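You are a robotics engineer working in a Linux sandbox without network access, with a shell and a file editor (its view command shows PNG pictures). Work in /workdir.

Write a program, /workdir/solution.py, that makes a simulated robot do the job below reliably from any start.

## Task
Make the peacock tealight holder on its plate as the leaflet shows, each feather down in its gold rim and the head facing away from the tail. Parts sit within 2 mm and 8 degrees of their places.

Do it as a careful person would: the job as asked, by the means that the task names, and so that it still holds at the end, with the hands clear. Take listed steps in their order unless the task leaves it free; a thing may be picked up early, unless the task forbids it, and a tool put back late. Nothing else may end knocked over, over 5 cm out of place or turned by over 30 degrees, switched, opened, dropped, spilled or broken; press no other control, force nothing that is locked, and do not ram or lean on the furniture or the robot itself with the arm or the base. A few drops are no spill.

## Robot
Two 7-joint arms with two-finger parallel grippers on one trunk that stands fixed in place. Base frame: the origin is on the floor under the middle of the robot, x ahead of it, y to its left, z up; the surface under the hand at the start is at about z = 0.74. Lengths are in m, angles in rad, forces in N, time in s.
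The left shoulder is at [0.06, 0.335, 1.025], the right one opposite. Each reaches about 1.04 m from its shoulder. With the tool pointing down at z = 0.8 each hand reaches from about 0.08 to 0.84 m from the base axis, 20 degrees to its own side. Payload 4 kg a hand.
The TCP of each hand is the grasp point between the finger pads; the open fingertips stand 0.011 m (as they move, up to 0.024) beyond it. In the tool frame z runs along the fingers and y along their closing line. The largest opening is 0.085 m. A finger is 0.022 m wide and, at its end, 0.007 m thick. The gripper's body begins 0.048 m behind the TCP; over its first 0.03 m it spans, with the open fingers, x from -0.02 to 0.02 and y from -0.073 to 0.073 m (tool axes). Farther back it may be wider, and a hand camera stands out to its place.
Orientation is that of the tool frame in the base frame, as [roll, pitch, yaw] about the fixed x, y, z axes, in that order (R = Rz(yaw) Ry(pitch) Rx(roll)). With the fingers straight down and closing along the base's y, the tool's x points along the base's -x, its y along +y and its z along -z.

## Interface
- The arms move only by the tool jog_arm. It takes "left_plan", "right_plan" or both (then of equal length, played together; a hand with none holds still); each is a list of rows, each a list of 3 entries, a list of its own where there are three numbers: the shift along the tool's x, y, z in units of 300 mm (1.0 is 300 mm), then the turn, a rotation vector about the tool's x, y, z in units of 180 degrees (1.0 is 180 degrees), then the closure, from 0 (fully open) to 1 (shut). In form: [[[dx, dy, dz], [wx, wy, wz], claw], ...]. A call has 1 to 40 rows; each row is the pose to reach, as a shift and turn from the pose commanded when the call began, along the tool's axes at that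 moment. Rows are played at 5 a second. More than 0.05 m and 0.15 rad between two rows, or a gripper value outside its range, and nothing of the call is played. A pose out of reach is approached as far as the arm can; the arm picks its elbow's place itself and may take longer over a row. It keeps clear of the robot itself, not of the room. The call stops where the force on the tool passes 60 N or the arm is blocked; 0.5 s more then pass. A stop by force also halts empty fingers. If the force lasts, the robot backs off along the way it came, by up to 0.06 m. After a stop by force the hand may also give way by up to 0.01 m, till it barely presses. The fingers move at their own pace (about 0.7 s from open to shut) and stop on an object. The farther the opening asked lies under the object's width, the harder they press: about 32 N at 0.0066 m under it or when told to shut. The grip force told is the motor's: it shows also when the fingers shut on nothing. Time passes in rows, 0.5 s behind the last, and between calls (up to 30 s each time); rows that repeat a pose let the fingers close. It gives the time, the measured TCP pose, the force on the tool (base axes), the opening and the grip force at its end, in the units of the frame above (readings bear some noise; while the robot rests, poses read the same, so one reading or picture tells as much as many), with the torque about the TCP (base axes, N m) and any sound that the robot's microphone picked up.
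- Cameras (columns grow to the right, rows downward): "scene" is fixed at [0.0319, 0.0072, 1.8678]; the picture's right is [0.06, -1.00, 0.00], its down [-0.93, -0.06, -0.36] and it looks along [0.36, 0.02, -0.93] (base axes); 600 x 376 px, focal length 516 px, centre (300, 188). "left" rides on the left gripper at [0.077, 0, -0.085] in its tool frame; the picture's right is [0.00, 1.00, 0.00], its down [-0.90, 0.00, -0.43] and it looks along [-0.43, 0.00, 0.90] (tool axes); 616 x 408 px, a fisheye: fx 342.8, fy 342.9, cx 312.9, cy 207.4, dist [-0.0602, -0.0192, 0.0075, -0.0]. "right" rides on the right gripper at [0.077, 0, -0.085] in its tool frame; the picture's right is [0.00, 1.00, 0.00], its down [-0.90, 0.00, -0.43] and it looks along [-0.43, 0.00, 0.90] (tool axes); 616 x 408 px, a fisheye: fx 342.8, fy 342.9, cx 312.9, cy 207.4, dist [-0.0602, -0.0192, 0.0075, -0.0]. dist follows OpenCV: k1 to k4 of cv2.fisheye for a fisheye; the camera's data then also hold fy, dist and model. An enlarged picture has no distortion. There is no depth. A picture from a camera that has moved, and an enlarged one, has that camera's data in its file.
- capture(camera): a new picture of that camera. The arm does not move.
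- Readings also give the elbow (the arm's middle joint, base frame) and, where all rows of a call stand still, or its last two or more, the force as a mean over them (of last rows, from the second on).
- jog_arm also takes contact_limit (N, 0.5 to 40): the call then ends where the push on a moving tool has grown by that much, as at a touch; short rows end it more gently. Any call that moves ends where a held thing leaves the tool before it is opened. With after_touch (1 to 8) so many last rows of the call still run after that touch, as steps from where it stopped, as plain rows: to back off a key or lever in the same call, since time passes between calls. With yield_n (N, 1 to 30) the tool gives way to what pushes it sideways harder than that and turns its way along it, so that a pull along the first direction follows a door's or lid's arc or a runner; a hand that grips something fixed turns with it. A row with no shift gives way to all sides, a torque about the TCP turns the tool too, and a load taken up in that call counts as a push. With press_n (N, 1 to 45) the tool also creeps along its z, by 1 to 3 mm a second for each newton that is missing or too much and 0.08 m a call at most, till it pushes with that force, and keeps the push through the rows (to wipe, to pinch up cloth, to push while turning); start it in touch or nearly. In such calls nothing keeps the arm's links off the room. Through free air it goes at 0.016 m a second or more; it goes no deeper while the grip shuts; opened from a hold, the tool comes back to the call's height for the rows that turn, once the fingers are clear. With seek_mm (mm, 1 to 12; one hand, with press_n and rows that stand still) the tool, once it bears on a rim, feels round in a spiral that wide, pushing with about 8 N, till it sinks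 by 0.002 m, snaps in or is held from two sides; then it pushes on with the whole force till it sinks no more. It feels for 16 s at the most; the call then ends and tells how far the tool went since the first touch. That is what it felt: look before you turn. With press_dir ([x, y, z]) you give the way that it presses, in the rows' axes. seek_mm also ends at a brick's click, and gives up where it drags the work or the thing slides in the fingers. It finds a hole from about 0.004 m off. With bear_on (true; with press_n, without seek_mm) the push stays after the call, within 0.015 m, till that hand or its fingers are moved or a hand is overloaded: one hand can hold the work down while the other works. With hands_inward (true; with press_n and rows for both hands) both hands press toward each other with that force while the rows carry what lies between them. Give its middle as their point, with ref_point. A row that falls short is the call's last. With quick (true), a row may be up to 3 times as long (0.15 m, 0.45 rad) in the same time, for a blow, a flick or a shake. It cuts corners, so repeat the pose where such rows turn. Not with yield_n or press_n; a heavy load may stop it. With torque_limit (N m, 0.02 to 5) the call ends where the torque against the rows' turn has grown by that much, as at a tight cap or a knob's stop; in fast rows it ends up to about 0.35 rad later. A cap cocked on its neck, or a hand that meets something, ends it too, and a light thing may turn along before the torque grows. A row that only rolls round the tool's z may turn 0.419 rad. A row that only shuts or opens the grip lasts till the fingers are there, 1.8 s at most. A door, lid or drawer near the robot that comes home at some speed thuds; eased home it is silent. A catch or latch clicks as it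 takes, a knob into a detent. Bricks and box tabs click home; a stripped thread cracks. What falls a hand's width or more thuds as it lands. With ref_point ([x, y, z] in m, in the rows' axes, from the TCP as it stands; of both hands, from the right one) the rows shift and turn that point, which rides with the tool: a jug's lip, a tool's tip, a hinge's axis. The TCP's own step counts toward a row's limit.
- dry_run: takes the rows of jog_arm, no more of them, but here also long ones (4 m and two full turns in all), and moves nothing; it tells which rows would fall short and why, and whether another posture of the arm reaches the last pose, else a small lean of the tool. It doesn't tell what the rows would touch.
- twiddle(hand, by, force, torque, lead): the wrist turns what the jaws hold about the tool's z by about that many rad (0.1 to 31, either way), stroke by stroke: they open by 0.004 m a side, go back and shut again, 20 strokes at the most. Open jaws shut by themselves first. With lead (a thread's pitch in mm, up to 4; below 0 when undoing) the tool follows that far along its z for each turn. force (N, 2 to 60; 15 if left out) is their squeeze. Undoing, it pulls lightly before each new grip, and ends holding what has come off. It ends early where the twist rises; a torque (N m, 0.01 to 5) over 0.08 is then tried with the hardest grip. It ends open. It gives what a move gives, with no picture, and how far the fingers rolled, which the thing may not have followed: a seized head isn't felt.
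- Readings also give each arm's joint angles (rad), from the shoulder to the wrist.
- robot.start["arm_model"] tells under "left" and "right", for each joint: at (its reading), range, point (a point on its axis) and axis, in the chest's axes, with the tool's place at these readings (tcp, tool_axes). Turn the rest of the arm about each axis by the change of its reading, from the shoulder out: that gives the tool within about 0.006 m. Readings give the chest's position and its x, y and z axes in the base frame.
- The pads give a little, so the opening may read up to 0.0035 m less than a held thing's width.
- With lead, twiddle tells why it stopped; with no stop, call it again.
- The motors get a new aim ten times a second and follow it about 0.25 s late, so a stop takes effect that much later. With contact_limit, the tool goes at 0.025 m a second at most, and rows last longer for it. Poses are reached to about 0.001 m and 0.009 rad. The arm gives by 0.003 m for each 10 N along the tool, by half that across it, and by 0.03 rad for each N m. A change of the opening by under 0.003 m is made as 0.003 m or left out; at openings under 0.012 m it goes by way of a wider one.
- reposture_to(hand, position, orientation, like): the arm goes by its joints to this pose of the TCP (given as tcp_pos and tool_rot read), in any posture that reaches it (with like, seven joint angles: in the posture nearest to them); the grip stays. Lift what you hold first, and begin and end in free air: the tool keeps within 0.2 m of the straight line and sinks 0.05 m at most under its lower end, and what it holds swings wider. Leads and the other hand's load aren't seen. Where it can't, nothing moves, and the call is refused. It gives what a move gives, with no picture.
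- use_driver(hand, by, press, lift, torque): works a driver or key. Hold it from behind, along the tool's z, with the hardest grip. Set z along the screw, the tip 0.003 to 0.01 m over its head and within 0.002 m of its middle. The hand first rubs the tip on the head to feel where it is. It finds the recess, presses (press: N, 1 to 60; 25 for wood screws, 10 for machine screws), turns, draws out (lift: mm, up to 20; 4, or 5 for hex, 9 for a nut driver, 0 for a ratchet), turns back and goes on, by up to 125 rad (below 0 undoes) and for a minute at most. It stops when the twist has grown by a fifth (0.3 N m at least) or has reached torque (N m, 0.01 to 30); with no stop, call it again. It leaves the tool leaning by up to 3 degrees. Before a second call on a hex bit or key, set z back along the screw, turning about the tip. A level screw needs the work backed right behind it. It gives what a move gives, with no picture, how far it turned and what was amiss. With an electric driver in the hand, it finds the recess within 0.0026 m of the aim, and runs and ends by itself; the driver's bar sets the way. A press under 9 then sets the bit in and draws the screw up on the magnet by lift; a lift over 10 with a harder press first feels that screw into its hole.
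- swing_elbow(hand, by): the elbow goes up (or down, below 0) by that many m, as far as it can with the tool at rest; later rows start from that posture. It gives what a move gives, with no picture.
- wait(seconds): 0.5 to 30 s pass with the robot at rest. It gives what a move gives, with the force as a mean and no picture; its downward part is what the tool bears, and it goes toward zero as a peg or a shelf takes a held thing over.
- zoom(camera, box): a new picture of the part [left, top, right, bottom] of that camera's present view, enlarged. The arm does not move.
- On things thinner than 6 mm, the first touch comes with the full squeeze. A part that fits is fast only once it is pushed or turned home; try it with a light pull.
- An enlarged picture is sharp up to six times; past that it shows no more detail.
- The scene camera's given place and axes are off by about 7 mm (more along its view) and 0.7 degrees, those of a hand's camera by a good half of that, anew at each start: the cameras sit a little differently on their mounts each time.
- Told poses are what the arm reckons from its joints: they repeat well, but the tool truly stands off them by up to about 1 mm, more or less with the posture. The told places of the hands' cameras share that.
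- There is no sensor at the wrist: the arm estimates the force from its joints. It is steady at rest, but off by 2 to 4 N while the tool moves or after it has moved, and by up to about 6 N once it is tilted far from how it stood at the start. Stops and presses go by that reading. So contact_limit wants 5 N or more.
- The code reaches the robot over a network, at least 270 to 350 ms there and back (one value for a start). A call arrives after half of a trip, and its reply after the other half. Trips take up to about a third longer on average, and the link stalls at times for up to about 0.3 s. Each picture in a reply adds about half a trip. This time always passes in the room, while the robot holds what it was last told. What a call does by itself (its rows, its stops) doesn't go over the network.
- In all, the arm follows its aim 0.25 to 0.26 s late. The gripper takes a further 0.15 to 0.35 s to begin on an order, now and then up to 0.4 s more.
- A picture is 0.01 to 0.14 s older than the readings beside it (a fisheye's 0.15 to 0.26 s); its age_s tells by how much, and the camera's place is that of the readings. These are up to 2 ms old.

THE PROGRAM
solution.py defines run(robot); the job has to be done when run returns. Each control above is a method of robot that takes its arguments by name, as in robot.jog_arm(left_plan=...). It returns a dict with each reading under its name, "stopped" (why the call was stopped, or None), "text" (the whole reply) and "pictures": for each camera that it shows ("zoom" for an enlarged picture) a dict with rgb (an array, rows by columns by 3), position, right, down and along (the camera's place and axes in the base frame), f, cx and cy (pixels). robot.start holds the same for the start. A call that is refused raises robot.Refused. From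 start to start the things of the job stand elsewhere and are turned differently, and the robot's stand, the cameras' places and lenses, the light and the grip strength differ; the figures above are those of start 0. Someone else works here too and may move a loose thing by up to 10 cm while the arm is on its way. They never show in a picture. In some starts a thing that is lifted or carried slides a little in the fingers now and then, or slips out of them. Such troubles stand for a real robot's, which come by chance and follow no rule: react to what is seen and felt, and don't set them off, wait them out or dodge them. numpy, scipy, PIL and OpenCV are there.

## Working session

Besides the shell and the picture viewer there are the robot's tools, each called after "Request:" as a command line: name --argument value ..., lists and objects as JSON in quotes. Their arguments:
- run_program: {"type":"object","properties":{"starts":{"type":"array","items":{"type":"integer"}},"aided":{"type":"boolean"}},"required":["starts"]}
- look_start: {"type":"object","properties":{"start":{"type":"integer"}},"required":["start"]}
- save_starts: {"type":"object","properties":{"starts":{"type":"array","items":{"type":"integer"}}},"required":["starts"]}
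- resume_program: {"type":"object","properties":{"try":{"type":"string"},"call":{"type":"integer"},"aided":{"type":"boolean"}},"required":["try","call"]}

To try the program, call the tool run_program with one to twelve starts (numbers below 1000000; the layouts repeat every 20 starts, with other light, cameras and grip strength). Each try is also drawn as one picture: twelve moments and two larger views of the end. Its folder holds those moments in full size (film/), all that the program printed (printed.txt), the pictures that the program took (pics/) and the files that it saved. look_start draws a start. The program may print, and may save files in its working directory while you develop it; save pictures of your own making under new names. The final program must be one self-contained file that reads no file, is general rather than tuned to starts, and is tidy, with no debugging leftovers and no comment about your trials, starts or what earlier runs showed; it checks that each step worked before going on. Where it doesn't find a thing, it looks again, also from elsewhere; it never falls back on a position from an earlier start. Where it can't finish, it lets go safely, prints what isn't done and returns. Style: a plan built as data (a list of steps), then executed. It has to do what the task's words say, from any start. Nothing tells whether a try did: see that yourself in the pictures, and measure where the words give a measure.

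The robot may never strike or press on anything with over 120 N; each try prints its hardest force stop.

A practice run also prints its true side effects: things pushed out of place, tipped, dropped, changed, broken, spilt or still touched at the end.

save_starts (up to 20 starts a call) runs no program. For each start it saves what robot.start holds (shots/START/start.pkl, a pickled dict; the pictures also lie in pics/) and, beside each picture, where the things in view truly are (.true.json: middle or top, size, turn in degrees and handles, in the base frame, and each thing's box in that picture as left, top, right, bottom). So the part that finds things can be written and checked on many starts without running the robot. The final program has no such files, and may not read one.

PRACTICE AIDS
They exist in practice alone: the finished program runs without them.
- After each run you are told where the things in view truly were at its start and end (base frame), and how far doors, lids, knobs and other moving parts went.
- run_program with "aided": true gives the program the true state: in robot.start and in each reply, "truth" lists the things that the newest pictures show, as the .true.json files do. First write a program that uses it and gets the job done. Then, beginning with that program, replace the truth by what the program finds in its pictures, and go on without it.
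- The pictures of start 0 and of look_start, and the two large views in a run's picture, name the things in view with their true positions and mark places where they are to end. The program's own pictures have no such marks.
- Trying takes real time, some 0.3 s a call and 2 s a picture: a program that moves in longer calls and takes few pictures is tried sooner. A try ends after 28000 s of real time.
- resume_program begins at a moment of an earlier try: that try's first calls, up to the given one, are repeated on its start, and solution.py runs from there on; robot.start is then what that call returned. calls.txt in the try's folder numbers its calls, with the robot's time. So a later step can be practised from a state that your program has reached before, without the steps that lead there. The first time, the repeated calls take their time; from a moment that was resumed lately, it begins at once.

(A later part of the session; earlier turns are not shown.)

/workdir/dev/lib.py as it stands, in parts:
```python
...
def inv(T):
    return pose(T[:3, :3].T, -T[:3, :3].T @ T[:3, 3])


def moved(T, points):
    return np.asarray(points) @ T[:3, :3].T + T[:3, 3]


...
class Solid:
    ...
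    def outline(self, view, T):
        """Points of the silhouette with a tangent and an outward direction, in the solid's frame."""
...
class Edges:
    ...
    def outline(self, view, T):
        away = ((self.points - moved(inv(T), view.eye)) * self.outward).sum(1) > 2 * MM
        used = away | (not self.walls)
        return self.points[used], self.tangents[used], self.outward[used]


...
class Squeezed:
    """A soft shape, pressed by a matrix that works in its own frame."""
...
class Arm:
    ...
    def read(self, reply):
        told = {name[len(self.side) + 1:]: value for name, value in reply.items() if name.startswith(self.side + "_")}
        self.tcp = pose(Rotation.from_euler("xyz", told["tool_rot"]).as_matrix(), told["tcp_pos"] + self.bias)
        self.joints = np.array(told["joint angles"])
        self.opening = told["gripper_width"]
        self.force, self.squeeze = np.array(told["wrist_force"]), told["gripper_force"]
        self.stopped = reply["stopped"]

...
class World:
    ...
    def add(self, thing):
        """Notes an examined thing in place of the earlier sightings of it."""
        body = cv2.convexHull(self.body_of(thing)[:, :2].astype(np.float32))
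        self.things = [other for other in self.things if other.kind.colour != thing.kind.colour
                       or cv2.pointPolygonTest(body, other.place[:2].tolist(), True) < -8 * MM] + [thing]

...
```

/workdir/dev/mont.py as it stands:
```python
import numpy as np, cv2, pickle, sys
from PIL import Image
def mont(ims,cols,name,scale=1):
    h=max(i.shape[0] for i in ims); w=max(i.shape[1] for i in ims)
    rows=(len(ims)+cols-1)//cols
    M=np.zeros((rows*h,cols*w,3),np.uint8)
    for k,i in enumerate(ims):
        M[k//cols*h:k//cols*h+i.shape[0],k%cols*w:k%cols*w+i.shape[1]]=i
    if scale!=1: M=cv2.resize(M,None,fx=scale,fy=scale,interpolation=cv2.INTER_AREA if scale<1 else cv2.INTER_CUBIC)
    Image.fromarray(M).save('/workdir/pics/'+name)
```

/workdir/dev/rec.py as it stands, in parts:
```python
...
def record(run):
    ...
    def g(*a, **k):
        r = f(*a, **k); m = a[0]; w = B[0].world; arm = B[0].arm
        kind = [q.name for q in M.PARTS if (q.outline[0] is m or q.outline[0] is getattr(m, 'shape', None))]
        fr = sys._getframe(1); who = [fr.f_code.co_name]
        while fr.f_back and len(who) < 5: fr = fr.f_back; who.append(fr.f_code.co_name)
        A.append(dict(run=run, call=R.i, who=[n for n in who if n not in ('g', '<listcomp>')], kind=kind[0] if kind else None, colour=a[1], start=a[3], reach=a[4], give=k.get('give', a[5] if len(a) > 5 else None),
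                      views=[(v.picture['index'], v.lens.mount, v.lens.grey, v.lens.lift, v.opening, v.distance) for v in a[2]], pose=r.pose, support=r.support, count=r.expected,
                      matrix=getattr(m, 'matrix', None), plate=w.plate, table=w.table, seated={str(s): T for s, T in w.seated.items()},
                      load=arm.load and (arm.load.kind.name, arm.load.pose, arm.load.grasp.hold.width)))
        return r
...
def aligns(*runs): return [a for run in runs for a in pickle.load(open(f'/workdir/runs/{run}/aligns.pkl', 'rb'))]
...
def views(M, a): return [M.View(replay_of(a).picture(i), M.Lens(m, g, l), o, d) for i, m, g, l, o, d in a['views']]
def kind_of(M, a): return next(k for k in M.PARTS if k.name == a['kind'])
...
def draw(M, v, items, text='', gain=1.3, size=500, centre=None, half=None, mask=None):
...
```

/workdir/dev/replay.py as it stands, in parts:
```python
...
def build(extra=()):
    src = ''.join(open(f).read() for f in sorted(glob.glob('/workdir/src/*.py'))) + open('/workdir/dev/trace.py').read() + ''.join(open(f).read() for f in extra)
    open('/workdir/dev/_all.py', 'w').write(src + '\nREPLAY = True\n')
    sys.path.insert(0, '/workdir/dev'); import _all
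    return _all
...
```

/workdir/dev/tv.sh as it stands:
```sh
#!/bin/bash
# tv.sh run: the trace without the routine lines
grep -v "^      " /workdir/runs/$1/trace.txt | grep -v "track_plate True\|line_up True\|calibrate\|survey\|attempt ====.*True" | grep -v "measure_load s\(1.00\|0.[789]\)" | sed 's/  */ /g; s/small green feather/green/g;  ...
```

```bash
cd /workdir && dev/tv.sh 016_start2 150 | awk -F'[][ ]+' '$2>=330' | head -70
```

```text
[ 333 647] inspect blue in outer rim 2: True [-0.1 -0. -0.7 0.5 -0.3 -0.5] 0.90 0.82 0.95 0.95 0.96 0.96 
[ 338 653] examine left blue [675. 278.1 746.7] s0.80 n9 -> blue [ 675.4 282.5 750.5 178.5 -1.1 -118. ] s0.89 n1 mid [672.5 277.5 744.7] 
[ 338 653] choose_grasp left w24 gap3.5 lean130 cost51.2 [-13. 4.5 -13.8 -0. 50. -19. ] tool [678. 296.1 764.2 177.2 -50.5 -96.9] 
[ 346 668] pick opening 22.4 F 18.4 load [-13.3 4.7 -14.5 0. 50. -19. ] 
[ 346 668] insert False off [ -77.5 -307.5 10.9 178.5 -0.8 61.8] force [-1.3 -3. 0.9] 
[ 346 668] route left 5 legs 
[ 356 690] lay_down blue [563.7 163.3 768.3] s0.80 n2 
[ 356 690] attempt ==== blue in outer rim 4 False 
[ 362 701] examine left blue [563.7 163.3 768.3] s0.80 n2 -> blue [553.7 147.8 761. 90. 27.1 82.3] s0.96 n1 mid [560.3 152.1 758.4] 
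[ 362 701] choose_grasp left w12 gap3.5 lean90 cost24.8 [ -12.1 23.9 6. -90. 0. -153.2] tool [ 559.7 147.1 787.8 -180. -0.3 -97.7] 
[ 370 716] pick opening 11.2 F 21.4 load [ -12.4 24.1 8.6 -95.3 -3.6 -153.6] 
[ 370 716] insert False off [ 44.7 -175.2 21.4 84.1 26.2 -103.8] force [-0.4 -1.5 -0.3] 
[ 377 735] lay_down blue [563. 160.3 760.7] s0.80 n2 
[ 377 735] attempt ==== blue in outer rim 4 False 
[ 384 746] examine left blue [563. 160.3 760.7] s0.80 n2 -> blue [552.3 150.2 750.7 0. 0. 80.8] s1.00 n1 mid [553.2 155.9 755.5] 
[ 384 746] choose_grasp left w24 gap3.5 lean0 cost-1.8 [ 0. 0. 28.4 180. 0. 180. ] tool [552.3 150.2 779.1 180. -0. -99.2] 
[ 392 762] pick opening 22.4 F 18.5 load [ -0.4 0. 28.1 180. 0. -179.4] 
[ 401 776] insert True off [-0.5 0.1 0.2 -0.2 0.1 0.5] force [-0.6 -0.6 3.2] 
[ 408 787] inspect blue in outer rim 4: True [ 0.6 0.3 -1.5 0.2 -0.8 -0.1] 0.86 0.56 0.73 0.72 0.90 0.91 
[ 413 794] examine left blue [399.9 365.2 746.7] s0.80 n10 -> blue [396.1 364.3 739.7 0. -0. 39.4] s0.95 n1 mid [400.5 367.9 745.7] 
[ 413 794] choose_grasp left w24 gap3.5 lean0 cost-1.8 [ 0. 0. 28.4 180. 0. 0. ] tool [ 396.1 364.3 768.1 -180. -0. 39.4] 
[ 421 809] pick opening 22.4 F 18.0 load [ -0.4 -0. 28.1 180. 0. -0.6] 
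[ 427 820] insert True off [ 0.1 -0.1 0.3 -0. 0.1 0.7] force [-0.5 -1.4 0.8] 
[ 434 831] inspect blue in outer rim 6: True [-0.3 -0.2 -1.3 -0.3 0.7 -0.1] 0.77 0.62 0.93 0.84 0.91 0.91 
[ 439 837] examine left purple bangle [ 352.9 -206.7 757.7] s0.80 n9 -> purple bangle [ 353.7 -208.6 750.7 0. -0. 4.3] s0.87 n1 mid [ 353.7 -208.6 755
[ 439 837] choose_grasp left w62 gap4.0 lean0 cost-1.8 [ 0. 0. 21.4 -180. 0. -120. ] tool [ 353.7 -208.6 772. 180. 0. -115.7] 
[ 446 849] measure_load s0.54 d[1.2 0.5] yaw-0.0 mid [ 1.1 0.5 16.3] 
[ 447 851] pick opening 54.5 F 2.9 load [ -0.1 -0.1 21.3 -180. 0. -120. ] 
[ 449 853] measure_load s0.57 d[1.2 0.4] yaw-0.0 mid [ 1. 0.4 16.3] 
[ 450 855] line_up TROUBLE the purple bangle has moved in the fingers
[ 450 855] insert TROUBLE the purple bangle has moved in the fingers
[ 450 855] attempt TROUBLE the purple bangle has moved in the fingers
[ 455 865] lay_down purple bangle [496.7 178. 751.7 -0.1 0.2 5.5] s0.80 n2 
[ 461 871] examine left purple bangle [496.7 178. 751.7 -0.1 0.2 5.5] s0.80 n2 -> purple bangle [496.6 178.4 750.7 0. -0. 5.1] s0.73 n1 mid [496.6 178
[ 461 871] choose_grasp left w62 gap4.0 lean0 cost-1.8 [ 0. 0. 21.4 -180. 0. -120. ] tool [ 496.6 178.4 772. -180. 0. -114.9] 
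[ 468 883] measure_load s0.63 d[1.1 0.4] yaw-0.0 mid [ 1.1 0.4 16.3] 
[ 469 885] pick opening 54.0 F 3.5 load [ 0.9 0.8 21.3 -180. 0. -120. ] 
[ 472 888] measure_load s0.61 d[-0. -0.1] yaw-0.0 mid [ 1.1 0.3 16.3] 
[ 474 890] measure_load s0.64 d[ 0.1 -0.7] yaw0.0 mid [ 1.2 -0.3 16.3] 
[ 476 892] measure_load s0.64 d[ 0. -0.7] yaw0.0 mid [ 1.2 -0.3 16.3] 
[ 478 894] measure_load s0.62 d[-0. -0.7] yaw0.0 mid [ 1.1 -0.3 16.3] 
[ 478 894] insert True off [-0.5 -0.1 1.4 0. 0. 5.5] force [-1.3 -0.8 4.2] 
[ 485 903] inspect purple bangle number 1 on the post: False 0.86 0.87 0.85 0.86 0.43 0.44 
[ 485 903] attempt TROUBLE it does not sit right
[ 490 909] examine left purple bangle [494.5 -25.8 783.3 -14.8 -12.5 0.6] s0.87 n1 -> purple bangle [494.2 -25.6 782.4 -12.1 -12. -0.5] s0.59 n1 mid [
[ 490 909] choose_grasp left w62 gap4.0 lean0 cost-2.1 [ 0. 0. 18.4 -180. 0. -105. ] tool [ 490.5 -21.8 800. -165.2 -8.3 -107.9] 
[ 498 925] measure_load s0.54 d[0.6 0.2] yaw0.0 mid [ 0.3 0.2 13.2] 
[ 499 927] pick opening 58.8 F 14.4 load [ -0.1 -0.3 18.2 -180. 0. -105. ] 
[ 501 930] measure_load s0.59 d[ 0.6 -0.1] yaw-0.0 mid [ 0.4 -0.1 13.2] 
[ 502 932] line_up TROUBLE the purple bangle has moved in the fingers
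[ 502 932] insert TROUBLE the purple bangle has moved in the fingers
[ 502 932] attempt TROUBLE the purple bangle has moved in the fingers
[ 504 936] STOPPED jog_arm stopped in row 4 (left hand): the force on the tool changed by as much as was asked; the commanded pose now lies on the row
[ 505 938] STOPPED jog_arm stopped in row 8 (left hand): the force on the tool changed by as much as was asked; the commanded pose now lies on the row
[ 507 941] lay_down purple bangle [496.6 177.8 767.4 -0. -0.1 -3.2] s0.80 n2 
[ 513 947] examine left purple bangle [496.6 177.8 767.4 -0. -0.1 -3.2] s0.80 n2 -> purple bangle [498.9 179.6 764. -17.3 -14.6 -6.7] s0.73 n1 mid [49
[ 518 952] examine left green [523.7 132.4 757.7] s0.80 n1 -> green [ 525.4 136.7 761.5 -0.8 -0.2 -108.7] s0.93 n1 mid [524.3 133.2 767.4] 
[ 523 959] examine left teal [507.4 179.7 757.7] s0.80 n2 -> teal [505.5 177.4 776.1 119.9 37.5 71.7] s0.50 n1 mid [511.2 178.3 770.3] 
[ 528 964] examine left blue [560.2 158.7 757.7] s0.80 n3 -> blue [ 562.5 161.7 762.5 -7.8 2.7 -120.3] s0.74 n1 mid [560.2 156.2 768.1] 
[ 528 964] choose_grasp left w62 gap4.0 lean0 cost-1.9 [ 0. 0. 18.4 180. 0. -30. ] tool [495.1 185.6 781. 172.4 -21.3 -37.5] 
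[ 536 979] measure_load s0.41 d[1. 0.3] yaw0.0 mid [ 1.1 0.3 12.9] 
[ 537 981] pick opening 54.8 F 2.7 load [ -0.1 0. 17.9 180. 0. -30. ] 
[ 540 987] measure_load s0.37 d[0.3 0.1] yaw0.0 mid [ 0.4 0.1 12.9] 
[ 541 989] line_up TROUBLE the purple bangle has moved in the fingers
[ 541 989] insert TROUBLE the purple bangle has moved in the fingers
[ 541 989] attempt TROUBLE the purple bangle has moved in the fingers
[ 547 1000] lay_down purple bangle [426.5 178. 752.7 0.1 -0. -8.6] s0.80 n2 
[ 553 1006] examine left purple bangle [426.5 178. 752.7 0.1 -0. -8.6] s0.80 n2 -> purple bangle [427.1 177. 750.7 0. -0. -8.7] s0.76 n1 mid [427.1 17
[ 553 1006] choose_grasp left w62 gap4.0 lean0 cost-1.8 [ 0. 0. 21.4 180. 0. -15. ] tool [ 427.1 177. 772. -180. 0. -23.7] 
[ 561 1020] pick opening 54.0 F 3.1 load [ -0.6 0.1 21.2 -180. 0. -15. ] 
```

View /workdir/runs/016_start2/film.png

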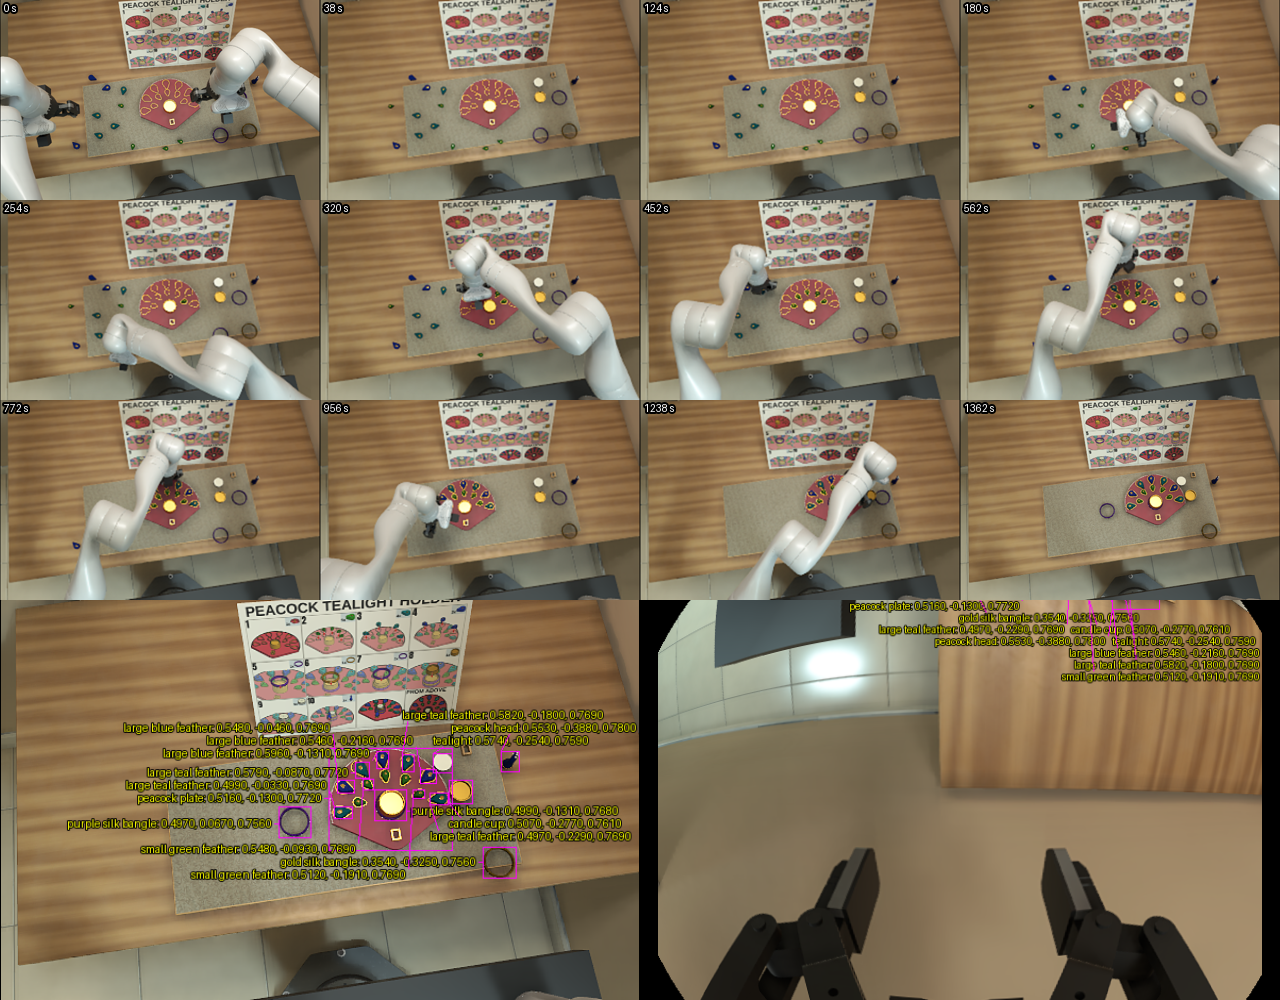

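```bash
cd /workdir/dev && python - <<'E'
s=open('rec.py').read()
s=s.replace("kind = [q.name for q in M.PARTS if (q.outline[0] is m or q.outline[0] is getattr(m, 'shape', None))]","""ms = [m, getattr(m, 'shape', None), getattr(getattr(m, 'shape', None), 'shape', None)]
        kind = [q.name for q in M.PARTS if any(x is y and x is not None for x in ms for y in (q.outline[0], q.shape, getattr(q, 'face', None)))]""")
s=s.replace("('g', '<listcomp>')","('g', '<listcomp>', '<genexpr>', 'best_of', 'fit', 'align')").replace("len(who) < 5","len(who) < 10")
open('rec.py','w').write(s)
E
python rec.py 016_start2 016_start1 | grep calls; cat > t39.py <<'E'
from rec import *
from mont import mont
M=build(); np.set_printoptions(precision=2,suppress=True)
A=[a for a in aligns('016_start2') if a['who'][0]=='measure_load' and a['kind']=='purple bangle' and a['colour']=='any']
ims=[]; done=set()
for a in A:
    if a['call'] in done or a['call'] not in (446,472,474,478): continue
    done.add(a['call']); v=views(M,a)[0]; k=kind_of(M,a); L=M.inv(v.tool)@a['start']
    m=M.Squeezed(k.shape,M.inv(L)@np.diag([1,v.opening/.062,1,1])@L)
    ims.append(draw(M,v,[(m,a['start'])],f"{a['call']} {a['support']:.2f}",size=800,centre=M.moved(a['pose'],k.middle),half=0.045,gain=1.6))
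mont(ims,2,'m.png')
E
python t39.py
```

```text
calls 777 sim 1362 cpu 85 real 84
calls 718 sim 1306 cpu 162 real 77
```

View /workdir/pics/m.png

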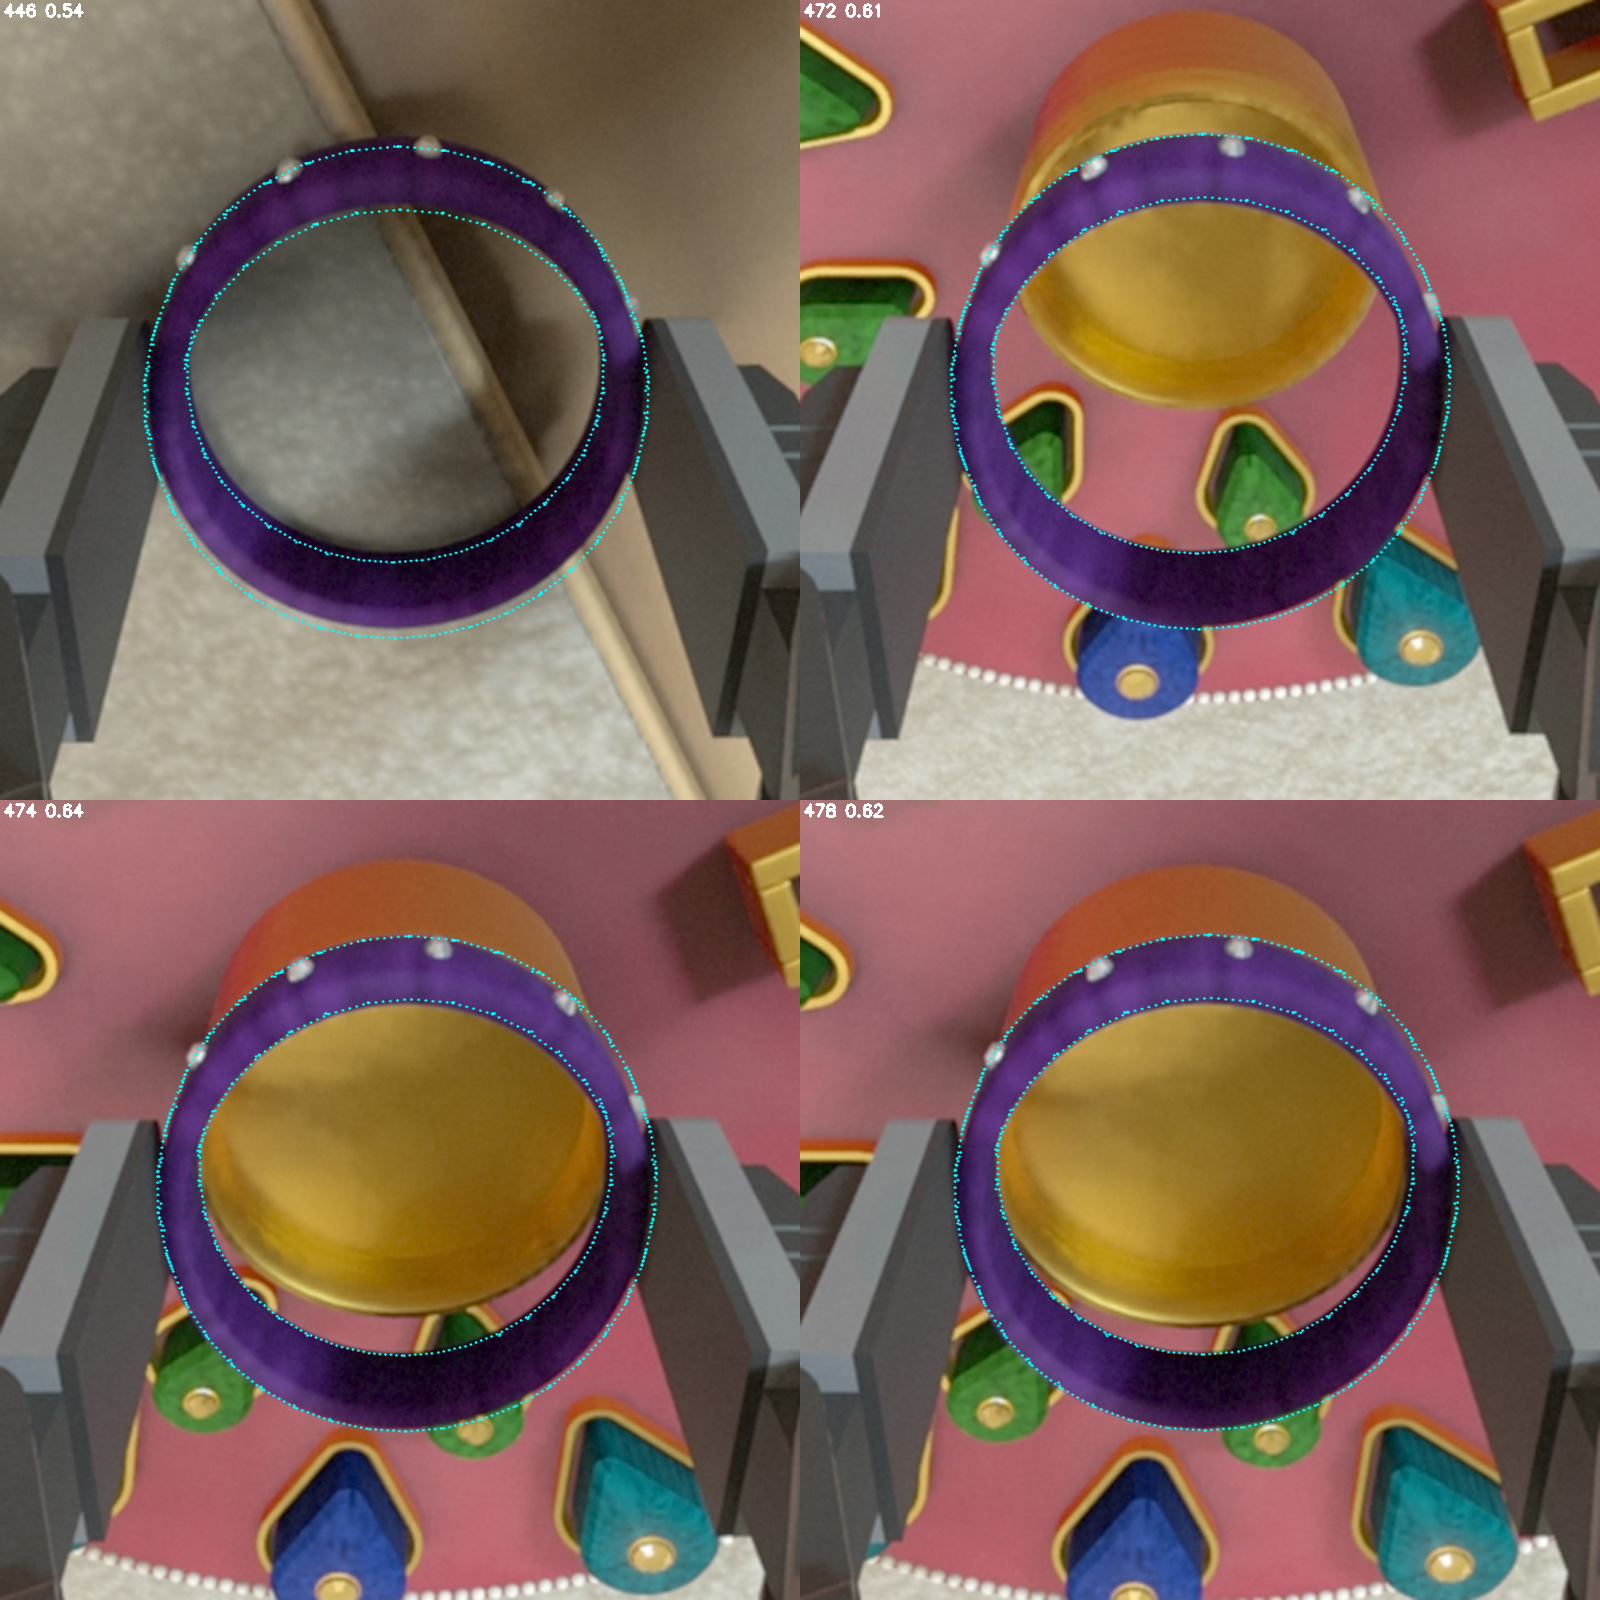

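```bash
cd /workdir; wc -l src/*; cat src/00_top.py src/10_geometry.py src/20_shapes.py
```

```text
   26 src/00_top.py
   93 src/10_geometry.py
  300 src/20_shapes.py
  176 src/30_view.py
  177 src/35_fit.py
  148 src/40_arm.py
  236 src/50_world.py
   91 src/55_route.py
  165 src/60_grasp.py
   99 src/65_examine.py
   37 src/70_plan.py
  453 src/80_builder.py
   36 src/90_run.py
 2037 total
"""Builds the peacock tealight holder with two arms and their hand cameras.

The program surveys the table, calibrates each hand camera on the plate and on its own
fingers, and then works through PLAN. Every part goes through the same loop until a
picture shows it seated: find it, choose a grasp, lift it, measure it in the fingers, and
either put it in its place or lay it down so that the next grasp is a better one.
"""
from dataclasses import dataclass, field
from functools import cached_property
from itertools import product

import cv2
import numpy as np
from scipy.optimize import least_squares
from scipy.spatial import ConvexHull
from scipy.spatial.transform import Rotation

MM = 0.001
DEG = np.pi / 180
UP = np.array([0.0, 0.0, 1.0])


class Trouble(Exception):
    """An attempt did not work out; the step looks again and tries anew."""


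# ---------------------------------------------------------------- rigid motions

def pose(rotation=None, position=(0, 0, 0)):
    T = np.eye(4)
    if rotation is not None:
        T[:3, :3] = rotation
    T[:3, 3] = position
    return T


def shift(x=0.0, y=0.0, z=0.0):
    return pose(None, (x, y, z))


def spin(vector):
    return cv2.Rodrigues(np.asarray(vector, float))[0]


def turn(axis, angle):
    return pose(spin(np.eye(3)["xyz".index(axis)] * angle))


def inv(T):
    return pose(T[:3, :3].T, -T[:3, :3].T @ T[:3, 3])


def moved(T, points):
    return np.asarray(points) @ T[:3, :3].T + T[:3, 3]


def twist(six):
    """The motion given by a shift and a rotation vector."""
    return pose(spin(six[3:]), six[:3])


def untwist(T):
    return np.r_[T[:3, 3], Rotation.from_matrix(T[:3, :3]).as_rotvec()]


def unit(v):
    return v / (np.linalg.norm(v, axis=-1, keepdims=True) + 1e-12)


def span(v):
    return float(np.linalg.norm(v))


def angle_between(a, b):
    return float(np.arctan2(span(np.cross(a, b)), np.dot(a, b)))


def rotation_onto(a, b):
    """The smallest rotation that takes direction a to direction b."""
    return spin(unit(np.cross(a, b)) * angle_between(a, b))


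def heading(v):
    return float(np.arctan2(v[1], v[0]))


def raised(T, height):
    return shift(z=height) @ T


def backed(T, distance):
    """The tool drawn back along its own axis."""
    return T @ shift(z=-distance)


def upright(T):
    """The pose turned the shortest way so that its z points up."""
    return pose(rotation_onto(T[:3, 2], UP) @ T[:3, :3], T[:3, 3])


def lean(T):
    """The angle by which a tool is off pointing down the z of its frame."""
    return angle_between(T[:3, 2], -UP)


def tool_down(position, camera_side):
    """A tool pointing straight down, its camera toward the heading camera_side."""
    return pose(None, position) @ turn("z", camera_side) @ turn("x", np.pi)


def circle(radius, z=0.0, x=0.0, n=40):
    a = np.arange(n) * 2 * np.pi / n
    return np.c_[x + radius * np.cos(a), radius * np.sin(a), np.full(n, z)]


def lattice(xs, ys, zs):
    return np.array(list(product(xs, ys, zs)), float)


# ---------------------------------------------------------------- shapes

def around(points, flat):
    """Evenly spaced points, with their tangents, along those points that make the hull of a flat image of them."""
    corners = points[cv2.convexHull(flat.astype(np.float32), returnPoints=False)[:, 0]]
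    sides = np.roll(corners, -1, 0) - corners
    ends = np.cumsum(np.linalg.norm(sides, axis=1))
    stops = np.arange(0.4 * MM, ends[-1], 0.8 * MM)
    side = np.searchsorted(ends, stops)
    return corners[side] + sides[side] - unit(sides[side]) * (ends[side] - stops)[:, None], unit(sides[side])


class Solid:
    """A union of convex pieces, seen by its silhouette."""

    def __init__(self, *pieces):
        self.pieces = pieces
        self.points = np.vstack(pieces)

    def outline(self, view, T):
        """Points of the silhouette with a tangent and an outward direction, in the solid's frame."""
        cover = view.cover([moved(T, piece) for piece in self.pieces])
        found = []
        for piece in self.pieces:
            points, tangents = around(piece, view.project(moved(T, piece)))
            found.append(np.stack([points, tangents, points - piece.mean(0)]))
        points, tangents, outward = np.concatenate(found, 1)
        pixels, normals = view.across(T, points, tangents, outward)
        free = ~sample(cover, pixels + 2.0 * normals)
        return points[free], tangents[free], outward[free]


class Edges:
    """Sharp edges; with walls, only those whose wall faces away from the camera are used."""

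    def __init__(self, points, tangents, outward, walls):
        self.points, self.tangents, self.outward, self.walls = points, tangents, outward, walls

    def outline(self, view, T):
        away = ((self.points - moved(inv(T), view.eye)) * self.outward).sum(1) > 2 * MM
        used = away | (not self.walls)
        return self.points[used], self.tangents[used], self.outward[used]


@dataclass
class Sunk:
    """A shape of which only what stands above a level can be seen."""
    shape: Solid
    level: float

    def outline(self, view, T):
        outline = self.shape.outline(view, T)
        return [values[moved(T, outline[0])[:, 2] > self.level] for values in outline]


@dataclass
class Squeezed:
    """A soft shape, pressed by a matrix that works in its own frame."""
    shape: Solid
    matrix: np.ndarray

    def outline(self, view, T):
        points, tangents, outward = self.shape.outline(view, T @ self.matrix)
        return moved(self.matrix, points), tangents, outward


def teardrop(radius, tip_radius, length, z, n=32):
    return np.vstack([circle(radius, z, 0, n), circle(tip_radius, z, length, n)])


def feather_shape(radius, length):
    """Origin under the gem, x toward the tip, z through the gem."""
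    layers = ((0.7, 0.0), (0.0, 0.9), (0.0, 10.3), (1.35, 11.8))
    return Solid(np.vstack([teardrop(radius - cut, 2.5 - cut, length, z) for cut, z in layers]) * MM)


def feather_face(radius, length):
    """The edges of a feather's top and of its gem."""
    loops = (teardrop(radius, 2.5, length, 10.3) * MM, circle(0.355 * radius, 11.9) * MM)
    points, tangents = np.concatenate([around(loop, loop[:, :2]) for loop in loops], 1)
    return Edges(points, tangents, np.cross(tangents, UP), walls=False)


def bangle_shape():
    section = ((29.6, 0), (31.0, 3), (31.0, 7), (29.6, 10), (27.6, 10), (26.7, 8.5), (26.7, 1.5), (27.6, 0))
    cuts = np.stack([circle(r, z, n=36) for r, z in section], 1) * MM
    return Solid(*[np.vstack([cuts[i - 1], cuts[i]]) for i in range(len(cuts))])


def cylinder(radius, height, n=48):
    return np.vstack([circle(radius, 0, n=n), circle(radius, height, n=n)]) * MM


def head_shape():
    """The blue body; origin under the tenon, x toward the beak."""
    sections = ((0.0, 12.6, 9.0, 0), (0.7, 23.8, 11.0, 1), (-0.1, 32.3, 9.3, -11), (-3.1, 44.5, 6.2, -8),
                (-4.1, 55.3, 5.7, 7), (-1.1, 64.4, 5.7, 40), (5.1, 67.4, 4.7, 84), (8.9, 65.3, 3.7, 128))
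    cuts = [moved(shift(x, 0, z) @ turn("y", lean * DEG), circle(r, n=20)) * MM for x, z, r, lean in sections]
    return Solid(*[np.vstack(pair) for pair in zip(cuts, cuts[1:])])


def annulus(outer, inner, z):
    outward = circle(1.0, n=120)
    return Edges(np.vstack([outward * radius + UP * z for radius in (outer, inner)]) * MM,
                 np.cross(UP, np.vstack([outward, outward])), np.vstack([outward, -outward]), walls=False)


@dataclass(frozen=True)
class Hold:
    """A way to pinch a part: the closing line, the width across it, and the line along which the pads bear."""
    axis: np.ndarray
    width: float
    line: np.ndarray
    cost: float = 0.0


def hold(angle, width, low, high, cost=0.0, x=0.0, y=0.0):
    """A hold from the side through the point x, y; the closing line is turned by angle from the part's y."""
    heights = np.arange(low, high + 0.1)
    return Hold(turn("z", angle * DEG)[:3, 1], width * MM, lattice((x,), (y,), heights) * MM, cost)


@dataclass(frozen=True, eq=False)
class Kind:
    """One sort of part."""
    name: str
    form: str               # "feather", "round" or "head"
    colour: str
    shape: Solid            # what a camera sees in that colour
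    body: np.ndarray        # points whose hull is the whole part
    holds: tuple = ()
    detail: tuple = None    # edges and their colour, where these show better than the silhouette
    gaps: tuple = (3.5 * MM, 2 * MM)    # left between each open pad and the part, with much and with little room
    is_ring: bool = False
    face: Edges = None      # edges that show it exactly from above, wherever it lies

    @cached_property
    def middle(self):
        return (self.body.min(0) + self.body.max(0)) / 2

    @cached_property
    def radius(self):
        return float(np.linalg.norm(self.body - self.middle, axis=1).max())

    @property
    def outline(self):
        return self.detail or (self.shape, self.colour)

    @property
    def pieces(self):
        """Convex pieces that cover the whole part."""
        return self.shape.pieces if self.is_ring else [self.body]


def feather(name, colour, radius, length):
    shape = feather_shape(radius, length)
    holds = [hold(angle, 2 * radius, 1, 10, abs(angle) / 15) for angle in (0, -10, 10, -19, 19)]
    holds.append(hold(90, radius + length + 2.5, 1, 10, 5.0, x=(length + 2.5 - radius) / 2))
    for way in (np.array([-0.45, side * 0.89, 0]) for side in (1, -1)):
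        holds.append(Hold(UP, 12.5 * MM, (way * np.arange(-radius, radius)[:, None] + UP * 6) * MM, 2.0))
    return Kind(name, "feather", colour, shape, shape.points, tuple(holds), face=feather_face(radius, length))


def bangle(name, colour):
    holds = tuple(hold(angle, 62, 1, 9) for angle in range(0, 180, 15))
    return Kind(name, "round", colour, bangle_shape(), cylinder(31, 10), holds, gaps=(4 * MM, 2.5 * MM), is_ring=True)


def round_part(name, colour, shape, radius, height, detail=None):
    holds = tuple(hold(angle, 2 * radius, 1, height - 1) for angle in range(0, 180, 15))
    return Kind(name, "round", colour, shape, cylinder(radius, height), holds, detail)


GREEN = feather("small green feather", "green", 8.0, 12.9)
TEAL = feather("large teal feather", "teal", 12.0, 20.9)
BLUE = feather("large blue feather", "blue", 12.0, 20.9)
PURPLE_BANGLE = bangle("purple bangle", "purple")
GOLD_BANGLE = bangle("gold bangle", "gold")
CUP = round_part("candle cup", "gold", Solid(np.vstack([circle(r, z, n=48) for r, z in ((21.4, 0), (22.2, 1.2), (22.3, 20.5))]) * MM),
                 22.4, 20.5, (annulus(22.3, 20.4, 20.5), "shine"))
TEALIGHT = round_part("tealight", "white", Solid(circle(18.8, 15.6, n=48) * MM), 19, 16)
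TENON = lattice((-6.5, 6.5), (-4.5, 4.5), (0, 12.6)) * MM
CREST = np.array([(-6, 0, 79), (0.6, 0, 81), (7, 0, 79), (16.5, 0, 62)]) * MM
HEAD = Kind("peacock head", "head", "blue", head_shape(), np.vstack([head_shape().points, TENON, CREST]),
            tuple(hold(angle, 22, 19, 29, abs(angle) / 45, x=0.6) for angle in range(-75, 91, 15)), gaps=(9 * MM, 3.5 * MM))
STAND = Kind("wooden stand", "round", "wood", None, cylinder(15, 12))
PARTS = (GREEN, TEAL, BLUE, PURPLE_BANGLE, GOLD_BANGLE, CUP, TEALIGHT, HEAD)

# The plate's frame: origin on its top under the post's axis, x toward the tail.
PLATE_THICKNESS, MAT_THICKNESS = 12 * MM, 11 * MM
RIM_TOP, POST_TOP, SOCKET_TOP = 3 * MM, 30 * MM, 11.1 * MM
POST_FLOOR, CUP_FLOOR, CUP_HEIGHT = 20.7 * MM, 14.3 * MM, 20.5 * MM
POST = cylinder(26, 30)
INNER_RIMS = [turn("z", a * DEG) @ shift(66 * MM) @ turn("z", np.pi) for a in (-76, -38, 0, 38, 76)]
OUTER_RIMS = [turn("z", a * DEG) @ shift(104 * MM) @ turn("z", np.pi) for a in range(-90, 91, 30)]
RIMS = [(T, 9.5 * MM, 12.9 * MM) for T in INNER_RIMS] + [(T, 13.5 * MM, 20.9 * MM) for T in OUTER_RIMS]
RIM_WALL = 1.45 * MM
SOCKET = shift(-62 * MM) @ turn("z", np.pi)
SOCKET_HOLE, SOCKET_WALL = np.array([7.5, 5.5]) * MM, 3.7 * MM


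def plate_outline():
    arc = np.linspace(-98, 98, 40) * DEG
    return np.vstack([125 * np.c_[np.cos(arc), np.sin(arc), 0 * arc], circle(20, 0, -70)]) * MM


def plate_fittings():
    """The gold rims, the post and the socket as convex bodies."""
    rims = [moved(T, np.vstack([teardrop(r + RIM_WALL, 4 * MM + RIM_WALL, length, z) for z in (0, RIM_TOP)]))
            for T, r, length in RIMS]
    x, y = SOCKET_HOLE + SOCKET_WALL
    return rims + [POST, moved(SOCKET, lattice((-x, x), (-y, y), (0, SOCKET_TOP)))]


def plate_edges():
    """The top edges of the gold rims, the post and the socket."""
    points, outward = [], []
    for T, radius, length in RIMS:
        taper = np.arcsin((radius - 4 * MM) / length)
        normals = circle(1.0, n=int(radius / MM * 3))
        tip = (normals[:, :1] > np.sin(taper))
        wall = np.where(tip, normals * 4 * MM + (length, 0, 0), normals * radius)
        for side, share in product((1, -1), np.linspace(0.1, 0.9, int(length / MM / 2.2))):
            normal = np.array([np.sin(taper), side * np.cos(taper), 0])
            normals = np.vstack([normals, normal])
            wall = np.vstack([wall, normal * (radius + (4 * MM - radius) * share) + (length * share, 0, 0)])
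        points += [moved(T, wall + normals * out + UP * RIM_TOP) for out in (0, RIM_WALL)]
        outward += [sign * normals @ T[:3, :3].T for sign in (-1, 1)]
    points.append(circle(25 * MM, POST_TOP, n=72))
    outward.append(circle(1.0, n=72))
    for (wall, sign), axis, side in product(((0, -1), (SOCKET_WALL, 1)), (0, 1), (1, -1)):
        along = np.eye(3)[1 - axis] * (SOCKET_HOLE[1 - axis] + wall) * np.linspace(-0.8, 0.8, 12)[:, None]
        normal = np.eye(3)[axis] * side
        points.append(moved(SOCKET, along + normal * (SOCKET_HOLE[axis] + wall) + UP * SOCKET_TOP))
        outward.append(np.tile(sign * SOCKET[:3, :3] @ normal, (12, 1)))
    outward = np.vstack(outward)
    return Edges(np.vstack(points), np.cross(UP, outward), outward, walls=True)


PLATE_OUTLINE, PLATE_FITTINGS, PLATE_EDGES = plate_outline(), plate_fittings(), plate_edges()

# The gripper, in the tool frame.
FULL_OPENING, PAD_HALF_WIDTH, PAD_THICKNESS = 0.0853, 11 * MM, 7.5 * MM


def fingertip(opening):
    """How far the fingertips stand beyond the TCP; they swing on links as they close."""
    link, spread = 0.05715, 0.037
    return 0.0107 + np.sqrt(link ** 2 - (spread - (FULL_OPENING - opening) / 2) ** 2) - np.sqrt(link ** 2 - spread ** 2)


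def gripper_bodies(opening):
    """Convex bodies that cover the fingers, their links and the palm."""
    tip, bodies = fingertip(opening), [lattice((-0.022, 0.022), (-0.05, 0.05), (-0.046, -0.085))]
    pad = ((11, 0, 0), (11, 7.5, 0), (8, 14, 11), (8, 16, 38), (11, 0, 38))
    link = ((12, -2, 36), (15, 33, 38), (15, 35, 55), (20, -12, 50))
    for side in (1, -1):
        pad_points, link_points = (np.array([(s * x * MM, side * (opening / 2 + y * MM), tip - back * MM)
                                             for x, y, back in corners for s in (1, -1)]) for corners in (pad, link))
        root = lattice((-0.02, 0.02), (side * 0.005, side * 0.073), (-0.08,))
        bodies += [pad_points, np.vstack([link_points, root])]
    return bodies


def pad_edges(opening):
    """The inner edges and the ends of the pads that the hand camera sees against the room."""
    tip, x = fingertip(opening), PAD_HALF_WIDTH
    share = np.linspace(0, 1, 16)[:, None]
    lines = []
    for side in (1, -1):
        y = side * (opening / 2 - 0.2 * MM)
        lines += [((-x, y, tip - 5 * MM), (-x, y, tip - 30 * MM), (0, -side, 0)),
                  ((-7 * MM, y, tip), (7 * MM, y, tip), (0, 0, 1)),
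                  ((x - 1.2 * MM, y + side * 1.5 * MM, tip - 0.6 * MM), (x - 1.2 * MM, y + side * 5.5 * MM, tip - 0.6 * MM), (0, 0, 1))]
    a, b, out = (np.array(column, float)[:, None] for column in zip(*lines))
    return Edges(*[v.reshape(-1, 3) for v in (a + (b - a) * share, unit(b - a) + 0 * share, out + 0 * share)], walls=False)


def finger_points(width, gap):
    """Points on the fingers' ends, from where they stand gap off a part to where they have closed on it."""
    tip, points = fingertip(width), []
    for back, half, thickness in ((0, 9, 7.5), (2.5, 11, 7.5), (7, 11, 8), (11, 10, 14), (18, 11, 14), (26, 11, 15)):
        xs = np.linspace(-half, half, 6 if back < 1 else 2) * MM
        ys = width / 2 + np.linspace(0.7 * MM, gap + thickness * MM, 4)
        points.append(lattice(xs, np.r_[ys, -ys], (tip - back * MM,)))
    return np.vstack(points)


def hand_points(opening):
    """Points on the rest of the gripper, the camera and the wrist, with a margin."""
    tip, links = fingertip(opening), opening / 2 + np.array([0, 12, 24, 34]) * MM
    points = [lattice((-0.015, 0, 0.015), np.r_[links, -links], (tip - 0.038, tip - 0.052)),
              lattice((-0.02, 0, 0.02), np.linspace(-0.07, 0.07, 11), (-0.062, -0.078)),
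              lattice((-0.02, 0, 0.02), np.linspace(-0.036, 0.036, 7), (-0.046,)),
              lattice(np.linspace(0.05, 0.098, 5), (-0.022, -0.007, 0.007, 0.022), (-0.074, -0.09, -0.11)),
              lattice((0.06, 0.085), (-0.045, -0.015, 0.015, 0.045), (-0.15, -0.19))]
    rings = ((0.04, 0.075), (0.04, 0.11), (0.05, 0.14), (0.05, 0.18), (0.05, 0.22), (0.055, 0.26), (0.065, 0.31), (0.065, 0.35))
    return np.vstack(points + [circle(radius, -back, n=20) for radius, back in rings])
```

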